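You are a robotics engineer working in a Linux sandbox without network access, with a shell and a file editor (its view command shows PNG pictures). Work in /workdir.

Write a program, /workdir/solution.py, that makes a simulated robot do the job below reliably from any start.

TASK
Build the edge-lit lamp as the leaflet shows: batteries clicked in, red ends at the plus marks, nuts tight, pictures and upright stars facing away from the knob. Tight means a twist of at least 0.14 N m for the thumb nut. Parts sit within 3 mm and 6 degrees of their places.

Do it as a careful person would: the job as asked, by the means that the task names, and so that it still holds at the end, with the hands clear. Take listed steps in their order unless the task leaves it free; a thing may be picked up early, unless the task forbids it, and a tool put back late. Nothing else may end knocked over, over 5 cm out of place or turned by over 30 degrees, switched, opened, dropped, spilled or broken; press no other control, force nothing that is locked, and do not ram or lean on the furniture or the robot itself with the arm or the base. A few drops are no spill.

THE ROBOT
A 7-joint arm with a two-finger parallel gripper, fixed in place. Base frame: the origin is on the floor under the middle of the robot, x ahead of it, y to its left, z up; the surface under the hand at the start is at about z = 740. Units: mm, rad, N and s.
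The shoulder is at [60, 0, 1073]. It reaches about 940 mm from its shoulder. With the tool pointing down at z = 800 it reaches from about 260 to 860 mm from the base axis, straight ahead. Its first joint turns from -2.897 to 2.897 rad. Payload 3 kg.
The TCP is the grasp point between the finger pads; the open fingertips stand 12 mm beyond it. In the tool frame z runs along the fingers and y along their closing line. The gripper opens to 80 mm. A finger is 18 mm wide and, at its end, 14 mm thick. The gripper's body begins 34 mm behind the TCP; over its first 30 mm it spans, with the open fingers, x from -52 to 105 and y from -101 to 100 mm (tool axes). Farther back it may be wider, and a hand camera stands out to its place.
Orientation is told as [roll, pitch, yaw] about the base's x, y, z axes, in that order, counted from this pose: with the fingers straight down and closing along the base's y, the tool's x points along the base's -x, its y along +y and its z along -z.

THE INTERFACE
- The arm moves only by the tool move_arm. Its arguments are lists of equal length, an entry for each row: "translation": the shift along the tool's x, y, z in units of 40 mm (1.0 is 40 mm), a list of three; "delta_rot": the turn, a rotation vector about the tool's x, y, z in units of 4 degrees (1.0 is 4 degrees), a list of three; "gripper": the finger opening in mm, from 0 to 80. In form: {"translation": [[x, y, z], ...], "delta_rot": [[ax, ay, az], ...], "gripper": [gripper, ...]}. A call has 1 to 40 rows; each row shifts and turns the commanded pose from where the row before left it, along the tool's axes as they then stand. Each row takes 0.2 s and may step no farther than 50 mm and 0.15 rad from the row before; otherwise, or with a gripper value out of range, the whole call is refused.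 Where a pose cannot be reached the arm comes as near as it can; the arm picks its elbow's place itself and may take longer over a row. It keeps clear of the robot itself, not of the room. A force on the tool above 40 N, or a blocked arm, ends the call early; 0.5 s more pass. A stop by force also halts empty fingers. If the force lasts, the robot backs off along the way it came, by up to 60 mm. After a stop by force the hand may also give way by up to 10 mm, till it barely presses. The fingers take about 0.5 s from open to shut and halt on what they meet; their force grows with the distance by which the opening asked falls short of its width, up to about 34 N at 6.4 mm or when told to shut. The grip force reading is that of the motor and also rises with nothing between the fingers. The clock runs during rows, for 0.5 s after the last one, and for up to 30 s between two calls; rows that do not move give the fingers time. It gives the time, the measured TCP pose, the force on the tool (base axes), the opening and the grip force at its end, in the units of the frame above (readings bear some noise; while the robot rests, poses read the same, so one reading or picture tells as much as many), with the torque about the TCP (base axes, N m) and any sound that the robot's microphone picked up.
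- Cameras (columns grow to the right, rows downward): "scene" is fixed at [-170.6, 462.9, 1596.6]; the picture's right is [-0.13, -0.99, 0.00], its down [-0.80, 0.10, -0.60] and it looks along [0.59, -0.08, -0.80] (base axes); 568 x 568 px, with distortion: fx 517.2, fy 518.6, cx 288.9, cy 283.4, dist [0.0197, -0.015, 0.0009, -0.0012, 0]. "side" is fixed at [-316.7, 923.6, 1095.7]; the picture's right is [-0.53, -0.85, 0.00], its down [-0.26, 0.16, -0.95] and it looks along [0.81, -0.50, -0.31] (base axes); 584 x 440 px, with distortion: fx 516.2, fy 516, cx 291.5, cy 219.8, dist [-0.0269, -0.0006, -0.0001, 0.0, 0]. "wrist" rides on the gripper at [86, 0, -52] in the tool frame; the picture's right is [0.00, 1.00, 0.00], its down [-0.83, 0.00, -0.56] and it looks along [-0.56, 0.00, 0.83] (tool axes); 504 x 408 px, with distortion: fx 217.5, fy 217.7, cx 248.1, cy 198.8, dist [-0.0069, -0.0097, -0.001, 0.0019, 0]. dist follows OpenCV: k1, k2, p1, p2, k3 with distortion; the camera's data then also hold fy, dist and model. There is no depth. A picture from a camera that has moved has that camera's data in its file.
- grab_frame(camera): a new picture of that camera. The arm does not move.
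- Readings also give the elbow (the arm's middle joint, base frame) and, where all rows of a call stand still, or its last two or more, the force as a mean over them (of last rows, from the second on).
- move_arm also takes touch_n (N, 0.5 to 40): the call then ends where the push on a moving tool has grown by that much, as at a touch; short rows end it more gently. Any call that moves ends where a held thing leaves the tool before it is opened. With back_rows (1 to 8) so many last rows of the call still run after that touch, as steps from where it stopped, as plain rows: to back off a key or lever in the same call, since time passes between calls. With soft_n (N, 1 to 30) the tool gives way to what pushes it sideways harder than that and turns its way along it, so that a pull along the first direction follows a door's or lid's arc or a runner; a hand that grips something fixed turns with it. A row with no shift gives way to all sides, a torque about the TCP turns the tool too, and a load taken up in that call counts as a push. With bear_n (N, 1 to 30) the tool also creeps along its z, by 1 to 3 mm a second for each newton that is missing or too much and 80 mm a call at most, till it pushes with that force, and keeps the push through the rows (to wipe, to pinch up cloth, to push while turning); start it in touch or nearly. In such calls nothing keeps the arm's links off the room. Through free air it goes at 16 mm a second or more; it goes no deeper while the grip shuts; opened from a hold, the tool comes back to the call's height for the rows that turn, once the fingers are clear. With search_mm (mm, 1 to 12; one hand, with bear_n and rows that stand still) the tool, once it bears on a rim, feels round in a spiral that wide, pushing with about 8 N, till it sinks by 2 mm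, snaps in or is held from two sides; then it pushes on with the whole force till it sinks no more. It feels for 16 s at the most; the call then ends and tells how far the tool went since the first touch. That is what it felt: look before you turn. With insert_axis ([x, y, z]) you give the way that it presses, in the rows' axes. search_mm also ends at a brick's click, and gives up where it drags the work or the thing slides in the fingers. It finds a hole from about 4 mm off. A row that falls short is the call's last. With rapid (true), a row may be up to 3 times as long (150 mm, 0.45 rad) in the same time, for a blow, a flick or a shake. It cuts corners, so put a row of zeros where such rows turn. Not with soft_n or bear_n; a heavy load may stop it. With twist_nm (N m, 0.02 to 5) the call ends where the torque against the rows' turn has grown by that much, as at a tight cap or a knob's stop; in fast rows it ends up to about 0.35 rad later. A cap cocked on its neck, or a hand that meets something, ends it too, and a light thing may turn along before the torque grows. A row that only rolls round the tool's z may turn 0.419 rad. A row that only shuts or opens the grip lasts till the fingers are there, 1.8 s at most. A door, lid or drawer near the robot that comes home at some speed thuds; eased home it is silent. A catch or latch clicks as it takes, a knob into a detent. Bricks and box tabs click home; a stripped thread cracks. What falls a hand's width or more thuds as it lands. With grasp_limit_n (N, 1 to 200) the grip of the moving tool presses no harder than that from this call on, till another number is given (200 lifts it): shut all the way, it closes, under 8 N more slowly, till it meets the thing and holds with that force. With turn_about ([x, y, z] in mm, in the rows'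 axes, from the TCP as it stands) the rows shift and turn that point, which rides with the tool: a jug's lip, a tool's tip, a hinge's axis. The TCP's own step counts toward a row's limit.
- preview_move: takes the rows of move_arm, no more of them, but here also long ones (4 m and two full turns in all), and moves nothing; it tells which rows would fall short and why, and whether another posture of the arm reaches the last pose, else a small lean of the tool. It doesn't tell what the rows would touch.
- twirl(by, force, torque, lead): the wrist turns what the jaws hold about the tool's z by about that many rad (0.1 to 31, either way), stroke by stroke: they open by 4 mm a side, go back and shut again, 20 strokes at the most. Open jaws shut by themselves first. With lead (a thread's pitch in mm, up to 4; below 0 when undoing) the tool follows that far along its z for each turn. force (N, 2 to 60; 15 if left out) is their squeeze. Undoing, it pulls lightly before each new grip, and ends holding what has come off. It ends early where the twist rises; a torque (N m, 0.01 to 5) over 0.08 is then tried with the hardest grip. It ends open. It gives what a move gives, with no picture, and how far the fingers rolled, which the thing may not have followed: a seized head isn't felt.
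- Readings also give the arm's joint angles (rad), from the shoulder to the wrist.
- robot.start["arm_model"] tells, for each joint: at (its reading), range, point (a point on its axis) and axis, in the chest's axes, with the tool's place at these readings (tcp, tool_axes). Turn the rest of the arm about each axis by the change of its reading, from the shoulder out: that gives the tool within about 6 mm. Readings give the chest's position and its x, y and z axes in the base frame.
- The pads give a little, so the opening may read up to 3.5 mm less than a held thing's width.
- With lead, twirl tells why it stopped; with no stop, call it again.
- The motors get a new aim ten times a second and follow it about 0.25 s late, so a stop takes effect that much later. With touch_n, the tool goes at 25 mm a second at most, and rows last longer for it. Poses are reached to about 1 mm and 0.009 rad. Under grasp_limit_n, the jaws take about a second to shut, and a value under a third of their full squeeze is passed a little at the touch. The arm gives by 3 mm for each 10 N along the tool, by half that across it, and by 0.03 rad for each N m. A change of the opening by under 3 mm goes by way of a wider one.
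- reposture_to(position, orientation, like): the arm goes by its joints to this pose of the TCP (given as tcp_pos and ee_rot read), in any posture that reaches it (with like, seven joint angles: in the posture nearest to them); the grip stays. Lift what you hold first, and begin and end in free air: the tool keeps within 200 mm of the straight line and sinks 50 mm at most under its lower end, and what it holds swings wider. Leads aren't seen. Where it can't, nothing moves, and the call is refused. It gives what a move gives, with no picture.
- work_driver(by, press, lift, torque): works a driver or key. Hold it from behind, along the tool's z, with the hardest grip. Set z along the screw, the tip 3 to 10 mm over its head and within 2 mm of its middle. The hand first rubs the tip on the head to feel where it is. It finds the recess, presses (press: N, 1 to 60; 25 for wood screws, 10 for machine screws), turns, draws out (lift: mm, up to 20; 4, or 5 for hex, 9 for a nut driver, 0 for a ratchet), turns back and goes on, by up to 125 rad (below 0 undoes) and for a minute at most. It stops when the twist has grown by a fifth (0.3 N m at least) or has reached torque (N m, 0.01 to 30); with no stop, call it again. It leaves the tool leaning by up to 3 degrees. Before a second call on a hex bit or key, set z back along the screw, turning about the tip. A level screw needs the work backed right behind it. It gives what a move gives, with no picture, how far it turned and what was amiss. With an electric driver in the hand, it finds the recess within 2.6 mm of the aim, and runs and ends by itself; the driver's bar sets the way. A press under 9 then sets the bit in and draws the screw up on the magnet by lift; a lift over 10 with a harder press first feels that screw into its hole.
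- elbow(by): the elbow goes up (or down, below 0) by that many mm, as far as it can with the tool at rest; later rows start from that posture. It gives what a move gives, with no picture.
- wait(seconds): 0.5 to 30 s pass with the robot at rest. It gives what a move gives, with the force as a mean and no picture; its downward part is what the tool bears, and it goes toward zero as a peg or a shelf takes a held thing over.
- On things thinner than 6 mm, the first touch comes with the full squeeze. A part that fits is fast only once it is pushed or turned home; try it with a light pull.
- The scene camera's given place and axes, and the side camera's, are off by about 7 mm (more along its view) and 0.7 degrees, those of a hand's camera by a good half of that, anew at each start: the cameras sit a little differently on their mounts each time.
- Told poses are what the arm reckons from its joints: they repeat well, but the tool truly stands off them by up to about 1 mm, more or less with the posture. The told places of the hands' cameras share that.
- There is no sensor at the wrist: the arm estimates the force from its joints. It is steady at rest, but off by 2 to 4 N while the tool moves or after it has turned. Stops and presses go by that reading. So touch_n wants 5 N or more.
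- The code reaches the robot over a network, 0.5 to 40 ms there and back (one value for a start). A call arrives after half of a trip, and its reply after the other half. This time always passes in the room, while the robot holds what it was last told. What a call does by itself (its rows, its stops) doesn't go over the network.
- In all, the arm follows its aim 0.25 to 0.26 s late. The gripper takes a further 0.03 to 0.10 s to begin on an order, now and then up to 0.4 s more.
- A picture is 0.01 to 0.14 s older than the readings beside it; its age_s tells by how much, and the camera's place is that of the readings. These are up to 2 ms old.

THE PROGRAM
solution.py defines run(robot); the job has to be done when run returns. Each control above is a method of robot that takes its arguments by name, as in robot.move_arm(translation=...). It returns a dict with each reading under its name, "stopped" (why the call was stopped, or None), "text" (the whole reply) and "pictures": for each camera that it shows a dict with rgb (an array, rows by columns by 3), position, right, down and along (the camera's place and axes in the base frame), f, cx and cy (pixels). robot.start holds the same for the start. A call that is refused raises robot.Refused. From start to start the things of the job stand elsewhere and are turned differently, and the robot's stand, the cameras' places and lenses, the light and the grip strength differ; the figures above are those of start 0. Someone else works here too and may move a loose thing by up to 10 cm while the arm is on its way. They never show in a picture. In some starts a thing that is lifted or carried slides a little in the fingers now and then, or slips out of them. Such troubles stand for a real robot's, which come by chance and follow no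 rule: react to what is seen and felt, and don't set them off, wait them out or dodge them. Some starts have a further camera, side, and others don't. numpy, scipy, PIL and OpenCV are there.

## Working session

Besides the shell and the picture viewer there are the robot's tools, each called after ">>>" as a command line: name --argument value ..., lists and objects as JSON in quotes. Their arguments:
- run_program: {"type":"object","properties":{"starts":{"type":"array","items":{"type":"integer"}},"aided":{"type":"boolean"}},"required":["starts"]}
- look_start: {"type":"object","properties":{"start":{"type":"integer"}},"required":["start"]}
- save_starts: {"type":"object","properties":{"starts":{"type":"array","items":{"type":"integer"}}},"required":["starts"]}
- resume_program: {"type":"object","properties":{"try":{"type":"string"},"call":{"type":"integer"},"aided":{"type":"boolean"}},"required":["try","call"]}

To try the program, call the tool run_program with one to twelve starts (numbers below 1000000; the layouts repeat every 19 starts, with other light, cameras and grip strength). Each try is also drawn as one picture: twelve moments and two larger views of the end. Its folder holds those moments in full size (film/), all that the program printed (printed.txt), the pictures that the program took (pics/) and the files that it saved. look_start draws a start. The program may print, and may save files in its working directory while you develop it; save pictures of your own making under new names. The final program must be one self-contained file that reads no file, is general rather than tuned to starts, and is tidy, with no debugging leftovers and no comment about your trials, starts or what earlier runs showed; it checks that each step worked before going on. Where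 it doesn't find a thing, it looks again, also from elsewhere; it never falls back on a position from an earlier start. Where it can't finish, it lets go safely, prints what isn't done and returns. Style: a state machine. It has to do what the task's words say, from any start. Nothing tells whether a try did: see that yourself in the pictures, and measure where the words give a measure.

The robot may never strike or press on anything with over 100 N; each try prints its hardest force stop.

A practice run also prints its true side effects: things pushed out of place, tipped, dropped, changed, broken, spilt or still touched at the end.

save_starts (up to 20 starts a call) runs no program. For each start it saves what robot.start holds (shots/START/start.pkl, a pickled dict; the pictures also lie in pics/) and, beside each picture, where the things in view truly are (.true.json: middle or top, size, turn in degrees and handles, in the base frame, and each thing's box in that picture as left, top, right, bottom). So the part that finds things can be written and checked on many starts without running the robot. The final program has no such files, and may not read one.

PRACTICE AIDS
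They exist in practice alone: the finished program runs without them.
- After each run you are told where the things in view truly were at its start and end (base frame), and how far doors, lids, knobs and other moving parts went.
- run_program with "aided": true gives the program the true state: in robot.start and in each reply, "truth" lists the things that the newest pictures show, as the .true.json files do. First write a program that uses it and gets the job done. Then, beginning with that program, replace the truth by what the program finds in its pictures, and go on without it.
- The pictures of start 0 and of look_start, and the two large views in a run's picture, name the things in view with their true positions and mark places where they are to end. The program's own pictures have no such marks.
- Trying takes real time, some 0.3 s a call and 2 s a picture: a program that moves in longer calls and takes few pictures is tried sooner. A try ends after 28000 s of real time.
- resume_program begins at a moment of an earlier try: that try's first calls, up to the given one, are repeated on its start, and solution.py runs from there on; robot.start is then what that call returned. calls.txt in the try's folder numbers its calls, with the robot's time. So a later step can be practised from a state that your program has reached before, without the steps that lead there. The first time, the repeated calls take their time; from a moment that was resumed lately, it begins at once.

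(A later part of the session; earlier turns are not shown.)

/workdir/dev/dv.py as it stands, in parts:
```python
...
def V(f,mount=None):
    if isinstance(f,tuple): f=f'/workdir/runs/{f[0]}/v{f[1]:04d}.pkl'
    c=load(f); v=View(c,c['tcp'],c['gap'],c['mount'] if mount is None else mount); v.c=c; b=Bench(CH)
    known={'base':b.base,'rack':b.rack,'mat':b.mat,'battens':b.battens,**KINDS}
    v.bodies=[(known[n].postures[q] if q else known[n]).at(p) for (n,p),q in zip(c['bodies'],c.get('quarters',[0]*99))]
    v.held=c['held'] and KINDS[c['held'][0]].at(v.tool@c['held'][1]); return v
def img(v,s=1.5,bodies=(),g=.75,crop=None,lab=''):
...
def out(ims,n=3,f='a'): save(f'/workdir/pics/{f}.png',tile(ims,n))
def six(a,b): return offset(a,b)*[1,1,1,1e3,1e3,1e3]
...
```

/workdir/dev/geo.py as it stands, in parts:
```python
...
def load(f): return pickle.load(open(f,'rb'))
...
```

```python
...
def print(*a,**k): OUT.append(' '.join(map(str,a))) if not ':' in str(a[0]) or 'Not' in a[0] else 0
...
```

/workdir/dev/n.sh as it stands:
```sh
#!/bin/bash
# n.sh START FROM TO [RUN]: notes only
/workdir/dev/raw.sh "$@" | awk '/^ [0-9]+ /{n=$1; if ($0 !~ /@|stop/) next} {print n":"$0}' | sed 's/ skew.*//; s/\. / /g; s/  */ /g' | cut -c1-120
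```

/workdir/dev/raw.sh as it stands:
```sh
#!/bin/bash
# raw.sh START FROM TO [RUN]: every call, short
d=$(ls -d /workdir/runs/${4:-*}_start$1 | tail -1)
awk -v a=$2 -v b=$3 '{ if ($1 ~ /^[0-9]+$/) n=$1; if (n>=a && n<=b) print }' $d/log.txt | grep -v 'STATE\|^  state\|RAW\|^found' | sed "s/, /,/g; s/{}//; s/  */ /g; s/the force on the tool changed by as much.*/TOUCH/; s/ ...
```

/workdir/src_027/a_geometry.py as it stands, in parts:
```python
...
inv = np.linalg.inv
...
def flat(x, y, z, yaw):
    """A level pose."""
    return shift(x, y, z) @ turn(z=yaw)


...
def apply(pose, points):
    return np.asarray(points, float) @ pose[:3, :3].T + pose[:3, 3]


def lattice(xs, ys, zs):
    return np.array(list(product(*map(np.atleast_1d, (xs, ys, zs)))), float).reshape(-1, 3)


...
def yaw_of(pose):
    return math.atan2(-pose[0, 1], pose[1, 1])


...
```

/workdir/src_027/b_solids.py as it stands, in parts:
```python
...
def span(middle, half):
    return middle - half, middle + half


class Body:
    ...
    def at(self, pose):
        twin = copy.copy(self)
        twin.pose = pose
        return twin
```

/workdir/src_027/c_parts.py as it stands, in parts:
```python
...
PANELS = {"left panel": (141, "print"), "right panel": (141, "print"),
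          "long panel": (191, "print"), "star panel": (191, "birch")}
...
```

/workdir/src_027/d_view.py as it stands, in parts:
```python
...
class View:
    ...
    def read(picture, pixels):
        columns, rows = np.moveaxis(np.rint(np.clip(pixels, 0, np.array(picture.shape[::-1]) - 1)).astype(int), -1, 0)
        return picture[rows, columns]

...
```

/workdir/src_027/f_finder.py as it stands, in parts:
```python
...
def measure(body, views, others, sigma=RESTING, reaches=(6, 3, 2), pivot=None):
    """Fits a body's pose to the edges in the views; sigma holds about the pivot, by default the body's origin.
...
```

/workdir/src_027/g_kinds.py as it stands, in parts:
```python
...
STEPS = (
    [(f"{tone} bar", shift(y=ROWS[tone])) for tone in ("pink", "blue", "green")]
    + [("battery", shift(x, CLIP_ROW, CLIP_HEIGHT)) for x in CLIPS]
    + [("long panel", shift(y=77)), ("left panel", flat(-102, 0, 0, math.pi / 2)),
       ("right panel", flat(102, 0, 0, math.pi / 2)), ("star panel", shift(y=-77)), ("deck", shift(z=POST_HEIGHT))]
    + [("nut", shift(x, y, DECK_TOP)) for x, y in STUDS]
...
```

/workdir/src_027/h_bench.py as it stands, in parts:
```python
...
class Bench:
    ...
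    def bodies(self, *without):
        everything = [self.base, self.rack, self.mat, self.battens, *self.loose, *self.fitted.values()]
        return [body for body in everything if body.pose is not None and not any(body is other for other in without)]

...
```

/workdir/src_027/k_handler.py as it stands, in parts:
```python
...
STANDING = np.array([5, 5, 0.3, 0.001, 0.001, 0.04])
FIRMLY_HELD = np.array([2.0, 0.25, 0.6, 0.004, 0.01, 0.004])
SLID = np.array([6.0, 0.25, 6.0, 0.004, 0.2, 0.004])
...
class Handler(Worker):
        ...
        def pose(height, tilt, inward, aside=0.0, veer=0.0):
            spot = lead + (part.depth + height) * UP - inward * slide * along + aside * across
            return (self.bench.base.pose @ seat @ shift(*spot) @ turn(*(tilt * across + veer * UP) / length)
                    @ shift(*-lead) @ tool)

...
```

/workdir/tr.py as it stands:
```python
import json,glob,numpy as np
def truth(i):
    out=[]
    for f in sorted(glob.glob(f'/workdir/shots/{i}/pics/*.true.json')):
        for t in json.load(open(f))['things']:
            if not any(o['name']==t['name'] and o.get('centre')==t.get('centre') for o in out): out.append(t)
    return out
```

View /workdir/pics/a.png

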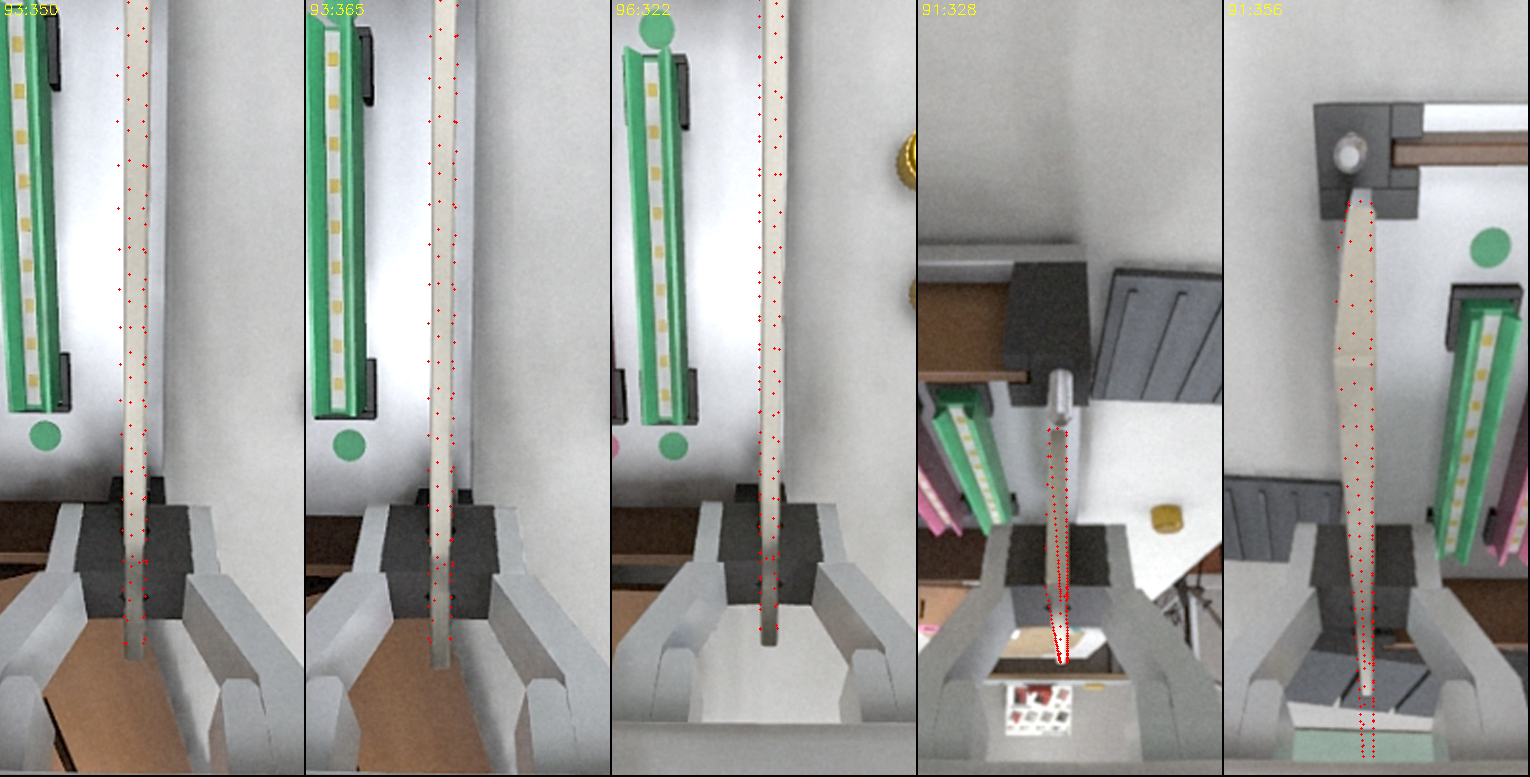

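```bash
cd /workdir; dev/n.sh 102 0 999 027 | awk '/STEP 6 /{p=1} /STEP 7 /{p=0} p' | grep -v '{8.0}' | head -50; cat > dev/s2.py <<'EOF'
exec(open('/workdir/dev/dv.py').read())
# width profile of the star panel's rim: fit with free pitch
for d in sorted(glob.glob('/workdir/runs/02[157]_start*')):
    for f in sorted(glob.glob(d+'/v*.pkl')):
        c=load(f)
        if c['held'] and c['held'][0]=='star panel':
            v=V(f); o=[b for b in v.bodies]; r=[]
            p0,s0,_=measure(v.held,[v],o,FIRMLY_HELD,(6,3,2),v.tool)
            p,s,db=measure(v.held,[v],o,SLID,(8,4,3,2),v.tool)
            print(d[-11:],f[-8:-4],inv(c['held'][1])[:3,3].round(),inv(c['held'][1])[0,[0,2]].round(1),round(s0,2),round(s,2),six(v.tool,p@inv(c['held'][1]))[[0,2,4]].round(1),(db*[1,1,1,1e3,1e3,1e3])[[0,2,4]].round(1), re.findall(r'sheet (.*)',open(d+'/log.txt').read().split(f' {int(f[-8:-4])} picture')[1])[:1] if (re:=__import__('re')) else 0, re.findall(r'short (\S*)',open(d+'/log.txt').read().split(f' {int(f[-8:-4])} picture')[1])[:1]); break
EOF
python dev/s2.py
```

```text
299:STEP 6 long panel cost 1.2 grip [57 0 30.] [-0.43 0 -0.9 ] 0.9
302: seen rack [-1 0.4 -0.4 2.9 -0.9 1.5] 0.6
311: seen base [-0.1 0.2 0.4 -1.3 0.6 -1.5] 0.91
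311: held [ 0.1 -0.1 -0.2 0.5 2 -1 ] 1.0
313: entered [-1.6 0.7 -1.7 -0.2 0 1.7]
314: short 28.8
315: short 28.8
315:SETBACK the long panel did not go in
320: seen base [-0.1 -0.2 -0.1 -0.2 -0.1 2.4] 0.95
324: seen base [ 0.1 0.3 0.4 -1.4 0.6 -1.7] 0.92
324: held [ 1.2 0 -0.1 0.1 0.6 0.3] 0.75
324: slid [ 1.6 0 -0.9 0.3 68.6 0.3] 0.73
326: entered [-0.3 0.2 -1.6 -3.1 0.7 -0 ]
327: short 27.1
328: short 27.2
328:SETBACK the long panel did not go in
333: seen base [-0.3 -0.2 -0.1 -0.2 -0.1 1.5] 0.95
337: seen base [ 0.4 0.4 0.3 -1.2 0.5 -1.3] 0.89
337: held [ 0.8 -0 -0 0.1 0.4 -0.1] 0.54
337: slid [ 1.5 0 -0.8 0 34.9 0 ] 0.59
339: entered [-0.9 0 -1.4 -0.1 4.1 1.8]
340: short 26.8
341: short 26.8
341:SETBACK the long panel did not go in
346: seen base [ 0.5 -0.1 -0.1 0 -0 -6.1] 0.95
350: seen base [ 0.5 0.2 0.4 -1.3 0.7 -1.8] 0.89
350: held [ 0.7 0 -0 0.2 0.4 -0.1] 0.58
350: slid [ 1.1 0 -0.6 0 19.9 0.1] 0.57
352: entered [-0.2 0.2 -0.9 4.9 -2.5 -0.8]
353: short 26.6
354: short 26.6
354:SETBACK the long panel did not go in
359: seen base [-0.2 0 -0.1 -0 -0 1.8] 0.95
363: seen base [ 2.8 0.7 0.4 -1.4 0.5 -18.9] 0.91
363: held [-0 0.1 0 1.1 -0 0.3] 0.84
363: slid [ 0.1 0.1 0 1.4 -0.2 0.2] 0.82
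365: seen base [ 1.8 0.5 0.4 -1.4 0.5 -11.2] 0.88
365: held [-0.1 -0 0 1.2 -0 -0.6] 0.85
365: slid [-0.3 -0 0.2 1.2 7.7 -0.6] 0.85
367: seen base [ 0.3 0.2 0.5 -1.4 1.1 0.1] 0.89
367: held [-0 0 0 1.3 -0.1 -0.4] 0.88
369: entered [-0 -0.2 -0.1 0.7 -0.6 0.9]
370: short -1.1
376: seen base [ 1.2 0.5 -0.1 0.1 -0.1 -10 ] 0.95
376: SEATED long panel [-0.1 -0.7 -1.4 6.1 4.1 1.7] 0.98
021_start59 0272 [75.  0. 29.] [ 1.  -0.3] 0.37 0.38 [-1.5 -6.1 43.7] [3.7 1.8 8.7] ['0.0 0.0 0.0 0'] ['-0.2']
021_start61 0241 [-74.   0.  29.] [-1.   0.3] 0.44 0.56 [ -1.2   0.9 -70.1] [ 2.1  1.2 11.9] ['1.0 -1.5 0.01 0'] ['0.2']
021_start62 0281 [75.  0. 30.] [ 1.  -0.3] 0.32 0.54 [ -2.2  -1.4 -99.3] [  3.4   4.3 108.6] ['-1.0 0.0 0.0 0'] ['0.3']
021_start63 0248 [-76.   0.  29.] [0.9 0.4] 0.92 0.93 [ 1.8 -1.  24.1] [ 3.4  1.4 26.9] ['0.0 0.0 -0.02 0'] ['0.3']
021_start64 0385 [-75.   0.  30.] [-1.   0.3] 0.39 0.53 [   3.    -5.2 -107. ] [  2.7   3.3 103.1] ['0.0 0.0 -0.01 0'] ['0.2']
021_start65 0303 [75.  0. 29.] [ 1.  -0.3] 0.32 0.42 [-2.   1.8 27. ] [1.5 1.9 7.6] ['2.0 -1.5 0.0 0'] ['1.0']
021_start66 0229 [75.  0. 30.] [ 1.  -0.3] 0.18 0.37 [  1.5  -3.8 -91.7] [  3.3   4.3 107.8] ['2.0 -1.5 0.01 0'] ['0.3']
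021_start67 0267 [-75.  -0.  29.] [0.9 0.4] 0.96 0.98 [ 3.2 -1.5  7.1] [ 3.   1.  22.3] ['2.0 -1.5 0.0 0'] ['0.8']
021_start68 0252 [75.  0. 30.] [ 1.  -0.3] 0.67 0.72 [  1.9   4.7 -97.6] [ 2.   2.7 27.7] ['0.0 0.0 0.02 0'] ['0.2']
021_start76 0240 [75.  0. 29.] [ 1.  -0.3] 0.43 0.54 [ 1.1 -0.3 28.3] [1.9 1.9 9.5] ['0.0 0.0 0.0 0'] ['0.2']
021_start77 0344 [-75.  -0.  29.] [0.9 0.4] 0.91 0.91 [ 1.2 -0.8 24.1] [ 3.3  1.2 23.7] ['-2.0 0.0 0.01 0'] ['0.5']
021_start89 0251 [-75.   0.  29.] [-1.   0.3] 0.54 0.57 [  0.5  -1.7 -32. ] [2.4 1.6 7.7] ['0.0 0.0 0.01 0'] ['0.4']
025_start71 0333 [-75.   0.  30.] [-1.   0.3] 0.18 0.61 [   4.8   -5.6 -193.6] [ 1.8  2.3 61.6] ['-1.0 0.0 0.0 0'] ['0.1']
025_start72 0328 [75.  0. 30.] [ 1.  -0.3] 0.97 0.95 [ -0.2   4.5 -18.7] [ 2.2  2.2 11.2] ['0.0 0.0 0.0 0'] ['-0.2']
025_start73 0286 [75.  0. 30.] [ 1.  -0.3] 0.39 0.83 [   2.4   -0.1 -137.4] [ 2.9  4.  86.5] ['-1.0 0.0 -0.01 0'] ['0.5']
025_start78 0295 [75.  0. 30.] [ 1.  -0.3] 1.0 0.92 [ 0.8 -2.1  2.9] [ 2.5  3.8 23.4] ['0.0 0.0 0.03 0'] ['0.1']
025_start79 0296 [74.  0. 30.] [ 1.  -0.3] 0.56 0.51 [   4.6   -6.2 -145.6] [ 1.4  1.7 21.7] ['-1.0 0.0 0.0 0'] ['0.3']
025_start81 0360 [75.  0. 29.] [ 1.  -0.3] 0.2 0.21 [-1.1  1.   3. ] [1.6 2.1 7.8] ['-1.0 0.0 0.01 0'] ['0.2']
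025_start82 0260 [-75.  -0.  30.] [0.9 0.4] 0.94 0.93 [ 2.8 -1.2 16.1] [ 3.4  1.2 26.1] ['2.0 -1.5 0.07 0'] ['0.4']
025_start84 0287 [75.  0. 30.] [ 1.  -0.3] 0.36 0.39 [  2.6  -0.6 -34.9] [ 3.3  4.  76.6] ['0.0 0.0 0.01 0'] ['0.2']
27_start102 0444 [-75.   0.  30.] [-1.   0.3] 0.23 0.34 [-1.4 -7.5  2.6] [ 2.5  1.8 10.4] ['5.0 0.0 0.16 20'] ['8.6']
027_start85 0240 [75.  0. 29.] [ 1.  -0.3] 0.25 0.43 [-1.5 -4.5 61. ] [1.3 1.5 5.3] ['2.0 -1.5 0.01 0'] ['-0.1']
027_start86 0350 [-75.  -0.  30.] [0.9 0.4] 0.91 0.92 [ 1.6 -0.9 25.6] [ 3.1  1.2 22.5] ['-4.0 1.5 0.01 1'] ['0.2']
027_start87 0277 [75.  0. 30.] [ 1.  -0.3] 0.4 0.52 [ -0.2  -1.7 -87.6] [ 2.7  3.4 71.5] ['-1.0 0.0 0.01 0'] ['0.1']
027_start88 0254 [75.  0. 30.] [ 1.  -0.3] 0.98 0.99 [  0.1  -0.5 -19. ] [ 1.4  1.9 14.4] ['0.0 0.0 0.02 0'] ['-0.2']
027_start90 0333 [-74.   0.  29.] [-1.   0.3] 0.81 0.71 [-2.4 -8.1 -6.9] [2.6 1.  2.2] ['0.0 0.0 -0.02 0'] ['-0.4']
027_start91 0328 [75.  0. 29.] [ 1.  -0.3] 0.45 0.67 [-5.2  2.1 37.9] [ 3.4  5.7 34.4] ['-1.0 0.0 0.0 0'] ['2.8']
027_start92 0280 [75.  0. 29.] [ 1.  -0.3] 0.58 0.55 [ -0.2   0.1 -25.5] [ 1.3  1.7 13.9] ['0.0 0.0 0.01 0'] ['0.3']
027_start93 0350 [-76.   0.  30.] [0.9 0.4] 0.91 0.91 [ 0.5  0.  -1.4] [ 3.1  1.1 24.8] ['5.0 0.0 -0.18 15'] ['39.0']
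027_start94 0432 [75.  0. 29.] [ 1.  -0.3] 0.33 0.35 [  1.2  -1.1 -14.7] [ 2.7  4.6 27.5] ['1.0 0.0 0.01 0'] ['0.4']
027_start95 0249 [75.  0. 29.] [ 1.  -0.3] 0.68 0.84 [  1.2  -1.7 -78.5] [ 1.8  2.4 42.6] ['-1.0 0.0 0.0 0'] ['0.5']
027_start96 0322 [-76.   0.  30.] [0.9 0.4] 0.88 0.91 [  3.9  -1.6 -32.2] [ 3.3  1.3 26.2] ['2.0 -1.5 0.1 9'] ['32.1']
```

```bash
cd /workdir; cat > dev/s3.py <<'EOF'
exec(open('/workdir/dev/dv.py').read())
import re
def one(d):
    log=open(d+'/log.txt').read(); seen=set(); o=[]
    for f in sorted(glob.glob(d+'/v*.pkl')):
        c=load(f); n=c['held'] and c['held'][0]
        if n and n.endswith('panel') and n not in seen:
            seen.add(n); v=V(f); base=v.bodies[0]; others=v.bodies[1:]+[v.held]; r=[]
            for sg in (STANDING,np.array([5,5,2,.001,.001,.04]),np.array([5,5,2,.006,.006,.04])):
                p,s,db=measure(base,[v],others,sg); seat=dict(STEPS)[n]
                lev=flat(*p[:2,3],base.pose[2,3],yaw_of(p)) if len(r)==0 else p
                e=apply(inv(base.pose@seat),apply(lev@seat,lattice(span(0,PANELS[n][0]/2),0,33))); r.append(e)
            after=log.split(f' {int(f[-8:-4])} picture')[1]
            o.append(f"{d[-8:]} {n[:5]} lean{inv(c['held'][1])[0,2]*np.sign(inv(c['held'][1])[0,0]):5.2f} freez {(r[1]-r[0])[0].round(1)} freetilt {(r[2]-r[0]).round(1).ravel()} short {re.findall(r'short (\S*)',after)[0]}")
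    return o
from multiprocessing import Pool
for o in Pool(2).map(one,sorted(glob.glob('/workdir/runs/027_start*'))): print('\n'.join(x for x in o if 'long' in x or 'star' in x[8:]))
EOF
python dev/s3.py
```

```text
start102 long  lean-0.43 freez [-0.   0.   0.4] freetilt [ 0.1  0.1 -0.   0.1  0.1 -0.1] short 28.8
start102 star  lean-0.30 freez [ 0.1  0.  -0.3] freetilt [-0.   0.  -0.1 -0.   0.1 -0.1] short 8.6
_start85 long  lean-0.43 freez [-0.  -0.  -0.1] freetilt [ 0.  -0.   0.1  0.  -0.   0.2] short -0.2
_start85 star  lean-0.30 freez [ 0.2 -0.1  0.7] freetilt [ 0.  -0.1  0.4  0.  -0.1  0.4] short -0.1
_start86 long  lean-0.30 freez [-0.   0.  -0.1] freetilt [-0.1  0.  -0.4 -0.1  0.   0. ] short -0.0
_start86 star  lean 0.39 freez [ 0.  -0.  -0.2] freetilt [ 0.1 -0.1 -0.3  0.1 -0.1 -0.5] short 0.2
_start87 long  lean-0.43 freez [0.  0.  0.3] freetilt [-0.   0.  -0.  -0.   0.   0.5] short 0.6
_start87 star  lean-0.30 freez [ 0.  -0.   0.1] freetilt [-0.1 -0.  -0.  -0.1 -0.  -0.1] short 0.1
_start88 long  lean-0.43 freez [0. 0. 0.] freetilt [ 0.1  0.  -0.1  0.1  0.  -0.2] short 0.1
_start88 star  lean-0.30 freez [ 0.1 -0.1  0.4] freetilt [-0.1 -0.1  0.2 -0.1 -0.  -0.1] short -0.2
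_start90 long  lean-0.43 freez [ 0.  -0.  -0.2] freetilt [ 0.  -0.  -0.2  0.  -0.  -0.2] short 0.1
_start90 star  lean-0.30 freez [ 0.1 -0.  -0.3] freetilt [ 0.2 -0.  -0.5  0.2  0.1  0.1] short -0.4
_start91 long  lean-0.43 freez [-0.   0.   0.1] freetilt [-0.   0.  -0.1 -0.   0.   0. ] short 6.3
_start91 star  lean-0.30 freez [ 0. -0.  0.] freetilt [-0.1  0.   0.3 -0.1  0.  -0.3] short 2.8
_start92 long  lean-0.43 freez [-0.   0.  -0.3] freetilt [-0.1  0.  -0.4 -0.1  0.  -0.3] short 0.2
_start92 star  lean-0.30 freez [-0.   0.  -0.1] freetilt [-0.   0.1  0.1 -0.   0.  -0.1] short 0.3
_start93 long  lean-0.30 freez [0.1 0.1 0.5] freetilt [-0.1 -0.   0.4 -0.1  0.1  0.1] short 0.0
_start93 star  lean 0.39 freez [ 0. -0. -0.] freetilt [ 0.3 -0.1  0.2  0.3  0.1 -0.5] short 39.0
_start94 long  lean-0.43 freez [ 0.  -0.   0.1] freetilt [ 0.1 -0.   0.4  0.1 -0.   0. ] short -0.2
_start94 star  lean-0.30 freez [ 0.1 -0.1  0.4] freetilt [-0.  -0.1  0.5 -0.  -0.   0.1] short 0.4
_start95 long  lean-0.43 freez [-0.1 -0.1 -0.6] freetilt [ 0.  -0.1 -0.3  0.  -0.1 -0.5] short 0.1
_start95 star  lean-0.30 freez [ 0.1 -0.1  0.4] freetilt [-0.2 -0.1  0.2 -0.2 -0.1 -0.1] short 0.5
_start96 long  lean-0.30 freez [-0.   0.  -0.1] freetilt [-0.2 -0.  -0.7 -0.2  0.  -0.1] short 0.2
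_start96 star  lean 0.39 freez [ 0.  -0.   0.1] freetilt [-0.1 -0.1 -0.2 -0.1 -0.1 -0. ] short 32.1
```

```bash
cd /workdir; dev/raw.sh 91 0 999 027 | awk '/STEP 6 /{p=1} /STEP 7 /{p=0} p' | grep -v picture | head -44 | cut -c1-130; grep -o '\] 7[0-9.]* \[.*' runs/027_start{91,102,85,86}/log.txt | head; cat > dev/s4.py <<'EOF'
exec(open('/workdir/dev/dv.py').read())
ims=[]
for a in sys.argv[1:]:
    r,n=a.split(':'); v=V((f'027_start{r}',int(n))); base=v.bodies[0]
    base=base.at(measure(base,[v],v.bodies[1:]+[v.held],STANDING)[0]); h=v.held.at(measure(v.held,[v],v.bodies,FIRMLY_HELD,(6,3,2),v.tool)[0])
    ims.append(img(v,2.2,[base,h],g=.6,crop=(130,40,360,408),lab=a))
out(ims,len(ims))
EOF
python dev/s4.py 102:311 102:324 91:328
```

```text
STEP 6 long panel cost 1.2 grip [57. 0. 30.] [-0.43 0. -0.9 ] 0.9 skew [0. 0. 0.]
 224 repo 0 [638.8,304.0,917.7] [0.0,-0.452,2.133] F[0.1,-1.9,1.9] g17.8/0.1 
 225 m 2 [638.8,304.2,917.8] [0.0,-0.45,2.133] F[0.2,-2.1,2.1] g17.8/0.2 
 seen rack [-1.5 0.9 0.1 0.2 0.7 -2.6] 0.91
 227 m 13 [638.8,305.6,798.1] [0.0,-0.452,2.133] F[0.4,-2.4,1.2] g17.8/0.1 
 228 m 6 {8.0} [638.5,305.7,778.8] [0.0,-0.452,2.133] F[-0.9,-0.5,-0.2] g17.8/0.1 
 229 m 3 {8.0} [638.7,305.9,776.4] [0.0,-0.45,2.133] F[0.1,0.4,0.0] g17.8/0.1 
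 230 m 2 GRIP [638.7,305.9,776.3] [0.0,-0.45,2.133] F[0.3,0.7,0.0] g3.3/25.9 
 231 m 5 [638.9,306.2,810.5] [0.0,-0.45,2.133] F[0.3,0.2,-0.8] g3.3/25.6 
 232 m 3 [638.3,306.2,874.4] [0.002,-0.45,2.133] F[-0.1,1.4,-0.8] g3.3/26.0 
 233 repo 0 [552.8,566.0,875.4] [-0.003,-0.447,2.43] F[0.3,-0.5,0.7] g3.3/26.3 
 234 m 6 [553.1,566.3,824.0] [-0.003,-0.449,2.428] F[-0.2,0.4,0.6] g3.3/26.0 
 seen base [-0.4 0.1 0.1 -0.3 -0.1 -0.2] 0.82
 held [-0.1 0.5 0.1 -3.6 -0.9 -2.3] 0.98
 236 m 40 [553.8,568.2,815.9] [-0.002,-0.431,2.438] F[1.1,0.6,-0.1] g3.3/27.1 
 237 m 18 [553.4,566.5,812.8] [-0.002,-0.449,2.428] F[-1.0,2.3,0.5] g3.3/25.9 
 entered [-0.4 0. -1.1 -1.1 0.1 -1.4]
 238 m 19 {8.0} [552.8,566.9,787.7] [-0.002,-0.452,2.428] F[-0.6,-1.1,2.1] g3.3/25.9 @ 18:TOUCH
 short 6.3
 239 m 5 {8.0} [552.8,566.9,787.7] [-0.002,-0.45,2.428] F[-1.0,0.3,0.9] g3.3/25.9 @ 4:TOUCH
 short 6.3
 240 m 2 GRIP [552.8,566.9,787.6] [-0.002,-0.45,2.428] F[0.1,0.5,-0.5] g15.5/0.1 
 241 m 4 [553.0,566.5,817.1] [0.0,-0.45,2.426] F[0.1,-0.1,-1.0] g15.5/0.0 
 242 m 1 [552.6,567.0,835.0] [-0.002,-0.45,2.426] F[0.6,-0.1,-1.3] g15.5/0.0 
 243 repo 0 [485.6,579.9,939.6] [0.003,0.302,0.937] F[3.0,-0.4,-6.0] g15.5/0.0 
 244 m 2 [485.5,580.0,939.5] [0.005,0.302,0.939] F[3.0,-0.2,-6.2] g15.5/0.0 
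 seen base [ 0.2 -0.2 -0.2 0.2 0. -0.2] 0.92
 SEATED long panel [-0.2 0.4 7.8 -2.5 41.4 -1.2] 0.21
 246 repo 0 [508.9,601.1,845.9] [0.002,0.005,0.858] F[0.5,-0.7,-5.1] g15.5/0.0 
 247 m 2 [508.8,601.1,846.0] [0.002,0.005,0.858] F[0.6,-0.6,-5.1] g15.5/0.1 
 seen base [-0.5 -0.1 -0.1 0.4 0.6 0. ] 0.89
 249 m 5 [508.8,602.2,816.6] [0.004,0.003,0.858] F[1.1,0.1,-2.5] g0.0/18.3 
 250 m 12 {10} [509.0,602.2,816.6] [0.007,0.0,0.859] F[0.5,0.1,1.6] g0.0/18.6 @ 5:TOUCH
 251 m 4 [508.7,601.6,845.6] [-0.002,-0.003,0.859] F[0.7,-0.4,0.0] g0.0/18.0 
 PROUD long panel 20.198286176183046
STEP 6 long panel cost 0.6 grip [-19. 0. 27.] [ 0. 0. -1.] -1.0 skew [0. 0. 0.]
 252 repo 0 [495.4,615.7,843.3] [-0.002,-0.005,-0.712] F[1.6,-4.7,-4.3] g0.0/17.9 
 253 m 2 [495.6,615.5,843.1] [-0.004,-0.005,-0.71] F[1.5,-4.8,-4.4] g0.0/18.4 
 seen base [ 0.1 0.1 -0.3 0.4 -0.1 -1.3] 0.83
 255 m 5 [495.6,615.7,820.8] [-0.004,-0.005,-0.71] F[-0.3,-4.3,-4.0] g12.9/0.0 
 256 m 6 {8.0} [495.4,615.6,801.3] [-0.004,-0.005,-0.71] F[1.6,0.5,0.4] g12.9/0.1 
 257 m 3 {8.0} [495.3,615.6,798.7] [-0.004,-0.005,-0.71] F[-0.7,-0.4,0.4] g12.9/0.1 
 258 m 2 GRIP [495.3,615.6,798.7] [-0.004,-0.005,-0.71] F[-0.7,-0.6,0.6] g3.7/26.0 
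 259 m 5 [495.9,615.9,833.1] [-0.004,-0.005,-0.71] F[-0.8,0.1,-1.0] g3.7/26.5 
runs/027_start91/log.txt:] 740.4 [ 2.3 -5.4 -2.8 -2.6  0.5  2.3]
runs/027_start102/log.txt:] 740.0 [ 0.6 -4.7 -2.7 10.4 -1.2 -0.8]
runs/027_start102/log.txt:] 740.0 [ 0.6 -4.7 -2.7 10.4 -1.2 -0.8]
runs/027_start85/log.txt:] 740.0 [ 1.   1.6  0.3  4.2 -4.2 -3.6]
runs/027_start86/log.txt:] 740.0 [2.2 1.9 0.6 6.3 3.5 7.4]
```

View /workdir/pics/a.png

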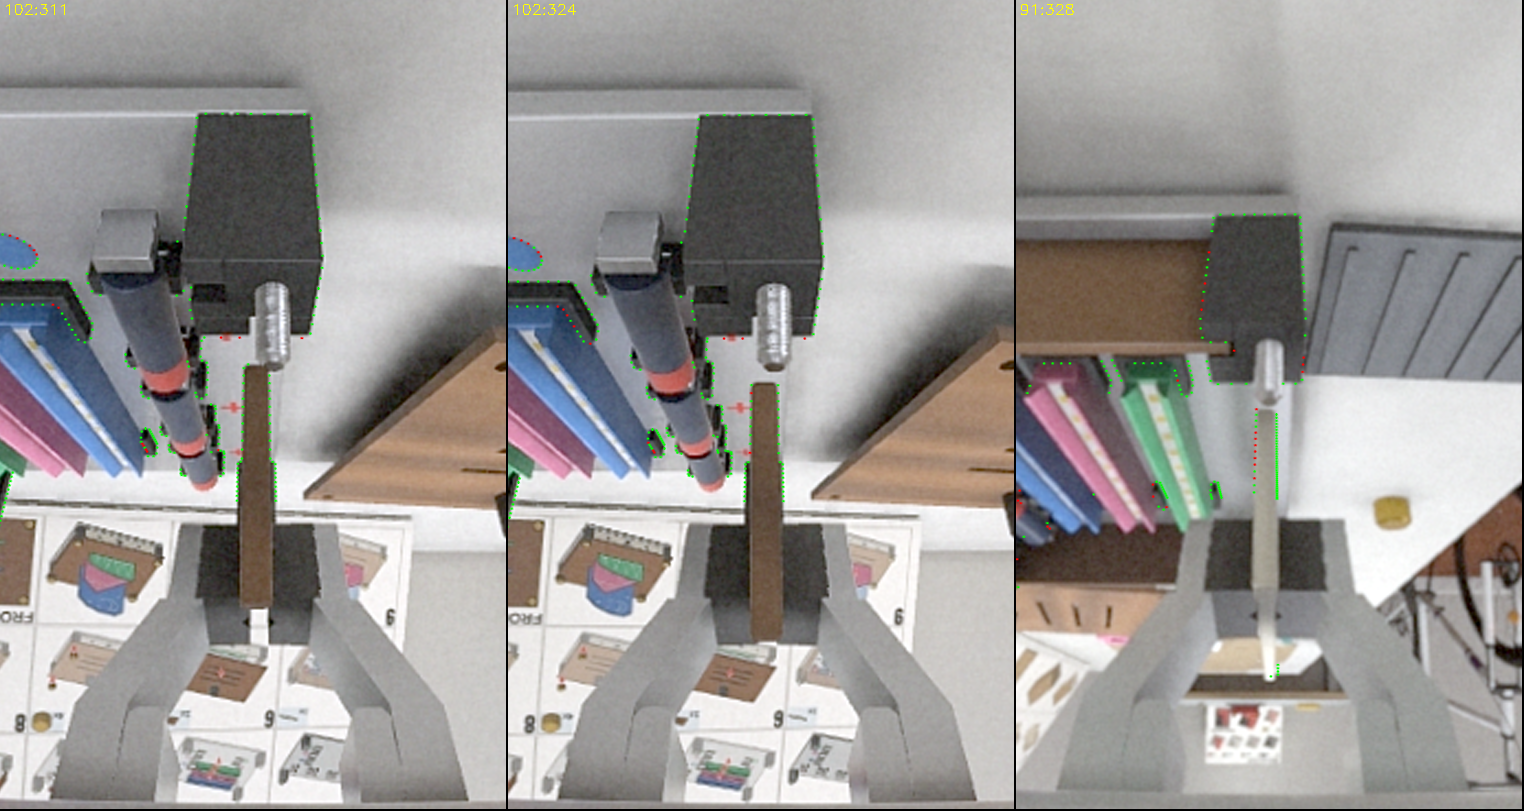

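```bash
cd /workdir; for s in 85 87 90 91 93; do echo == $s; dev/raw.sh $s 0 999 027 | grep -B2 -A1 'passed its limit' | cut -c1-135 | head -9; done; echo; dev/n.sh 102 0 999 027 | awk '/STEP 9 /{p=1} /STEP 10 /{p=0} p' | grep -v '{8.0}' | head -40;  dev/raw.sh 102 0 999 027 | grep -B7 -A12 'deck was not felt' | cut -c1-120
```

```text
== 85
 129 m 5 [369.2,316.0,773.5] [0.0,0.0,-2.618] F[-1.6,1.0,-1.7] g27.6/0.0 
 130 m 6 {8.0} [369.0,316.1,754.6] [0.0,-0.001,-2.618] F[-0.3,-0.4,-0.5] g27.6/0.1 
 131 m 3 {8.0} [368.6,316.0,752.4] [0.0,0.0,-2.618] F[0.0,0.9,-0.3] g27.6/0.1 @ 3:the force on the tool passed its limit at 40 N (the r
 132 m 2 GRIP [368.6,316.0,752.3] [0.0,-0.001,-2.618] F[0.0,0.8,-0.8] g12.5/38.4 
== 87
 117 m 6 {8.0} [448.5,208.4,754.4] [0.002,0.005,0.458] F[0.3,0.8,1.3] g28.1/0.2 
 118 m 3 {8.0} [447.9,208.4,752.5] [0.002,0.005,0.458] F[-1.0,-0.5,0.0] g28.1/0.0 
 119 m 2 GRIP [447.7,208.4,754.1] [0.002,0.002,0.458] F[-0.8,0.8,1.2] g19.9/0.0 @ 1:the force on the tool passed its limit at 40 N (the
 120 m 1 [447.5,208.3,754.2] [0.002,0.002,0.458] F[-0.4,0.8,0.9] g19.9/0.0 @ 1:the force on the tool passed its limit at 40 N (the read
SETBACK a m was @ 1:the force on the tool passed its limit at 40 N (the readings are from after the stop); the commanded pose is now th
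 121 m 2 GRIP [447.7,208.3,752.8] [0.002,0.002,0.458] F[-0.6,-0.2,-0.6] g31.9/0.0 
== 90
 short -0.7
 176 m 2 [475.4,509.0,776.8] [-0.196,0.012,-2.403] F[0.2,-0.8,-0.6] g13.0/39.8 
 177 m 2 GRIP [475.3,509.1,777.2] [-0.197,0.012,-2.402] F[0.0,-1.0,0.5] g25.2/0.0 @ 2:the force on the tool passed its limit at 40 N (t
 178 m 3 [477.2,506.1,807.4] [-0.197,0.011,-2.402] F[-0.2,0.4,-0.1] g25.2/0.0 
== 91
 166 m 6 {8.0} [333.5,413.7,754.9] [0.002,0.002,2.881] F[-0.5,2.0,-0.2] g28.1/0.1 
 167 m 3 {8.0} [333.5,414.0,752.5] [0.002,0.002,2.881] F[-0.4,-0.7,1.3] g28.1/0.1 
 168 m 2 GRIP [333.4,414.4,752.7] [0.0,0.002,2.883] F[0.4,-0.4,0.2] g17.0/0.8 @ 1:the force on the tool passed its limit at 40 N (the r
 169 m 1 [333.4,414.0,753.8] [0.0,0.002,2.881] F[1.2,-0.3,0.0] g12.9/25.9 
== 93
 short -1.6
 202 m 2 [497.6,466.0,775.2] [-0.195,0.002,2.161] F[0.5,0.4,-0.6] g13.3/33.6 
 203 m 2 GRIP [497.0,465.8,775.9] [-0.195,0.002,2.161] F[0.0,-1.0,1.5] g23.2/0.3 @ 1:the force on the tool passed its limit at 40 N (th
 204 m 3 [495.0,464.9,805.6] [-0.195,0.002,2.161] F[1.8,-0.3,1.9] g25.2/0.1 

418:STEP 9 star panel cost 1.7 grip [-76 0 29.] [ 0.3 0 -0.96] -1.0
421: seen rack [ 1.4 -0.1 -0.2 0.7 0.8 -11 ] 0.6
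426:SETBACK the star panel slipped out of the fingers
432: seen rack [-0.7 0 -0.1 0.5 -0.5 12.8] 0.64
432: SEATED star panel [ -0 -0.3 0.1 8.7 -10.9 0.3] 0.58
432:STEP 9 star panel cost 1.7 grip [-76 0 29.] [ 0.3 0 -0.96] -1.0
435: seen rack [ 0.2 -0.3 -0.2 0.5 0.8 -12.4] 0.62
444: seen base [-0.2 0.4 -0.2 -0.3 0.2 -0.5] 0.65
444: held [-0.5 -0.1 -0.2 0.4 -5.5 2.1] 0.23
444: sheet 5.0 0.0 0.16 20
446: seen base [ 0.1 0 -0.1 -0.7 0.5 -1.3] 0.76
446: held [ 0.9 -0 -0 0.3 0.5 -0.3] 0.96
446: sheet -1.0 0.0 0.0 0
448: entered [-0.1 -0.2 0.6 -4.3 -2.5 -1.6]
449: short 8.6
450: short 8.2
455: seen base [ 0.4 -0.6 0 0.1 0 3 ] 0.86
455: SEATED star panel [ 0 -0.7 7.4 -10.5 -27.4 -0.3] 0.37
458: seen base [-0.8 0.4 0.2 0 -0.1 -0.8] 0.61
461: PROUD star panel 0.5020482299654532
 603 m 2 [697.8,308.3,960.9] [-0.003,-0.002,-0.672] F[-0.1,0.6,-3.0] g3.6/23.4 
 604 repo 0 [478.1,526.6,961.1] [-0.002,-0.002,0.815] F[1.7,-1.8,1.0] g3.6/22.8 
 605 m 3 [478.1,526.2,940.5] [-0.002,-0.002,0.824] F[1.8,-0.7,2.4] g3.6/23.0 
 606 picture
 seen deck [-0. 0.1 0.2 -0.5 0.3 0.2] 0.99
 607 m 1 [482.5,521.7,940.2] [0.002,-0.002,0.822] F[-0.3,0.4,1.9] g3.6/22.2 
 608 m 9 {14} [482.5,521.4,923.7] [0.002,-0.002,0.822] F[0.7,-0.3,0.7] g3.6/22.7 
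SETBACK the deck was not felt under the blue pane
 609 m 5 [482.7,520.9,961.3] [-0.002,-0.002,0.824] F[3.0,-0.3,-0.9] g3.6/22.6 
 610 repo 0 [517.1,548.2,972.9] [-0.002,0.297,0.875] F[1.0,-0.9,-1.4] g3.6/23.8 
 611 m 2 [517.2,548.3,972.9] [-0.002,0.297,0.875] F[1.2,-1.0,-0.9] g3.6/23.1 
 612 picture
 seen deck [-0.1 0.1 0. 0. -0.3 -0.4] 1.0
 613 repo 0 [477.6,526.4,961.3] [-0.004,0.0,0.826] F[1.8,-0.2,-1.5] g3.6/23.2 
 614 m 3 [477.9,527.1,947.1] [-0.002,-0.002,0.826] F[-0.5,-2.5,12.7] g3.6/23.0 
 615 picture
 seen deck [ 0.3 0. 0.1 -0.4 -0.6 0.4] 0.99
 616 m 1 [483.6,522.0,946.9] [0.002,-0.002,0.825] F[-1.7,-2.1,11.7] g3.8/23.0 
 617 m 9 {14} [484.0,522.5,942.2] [0.002,-0.005,0.825] F[-0.3,-0.3,1.5] g3.6/22.6 @ 9:TOUCH
 level 11.0
```

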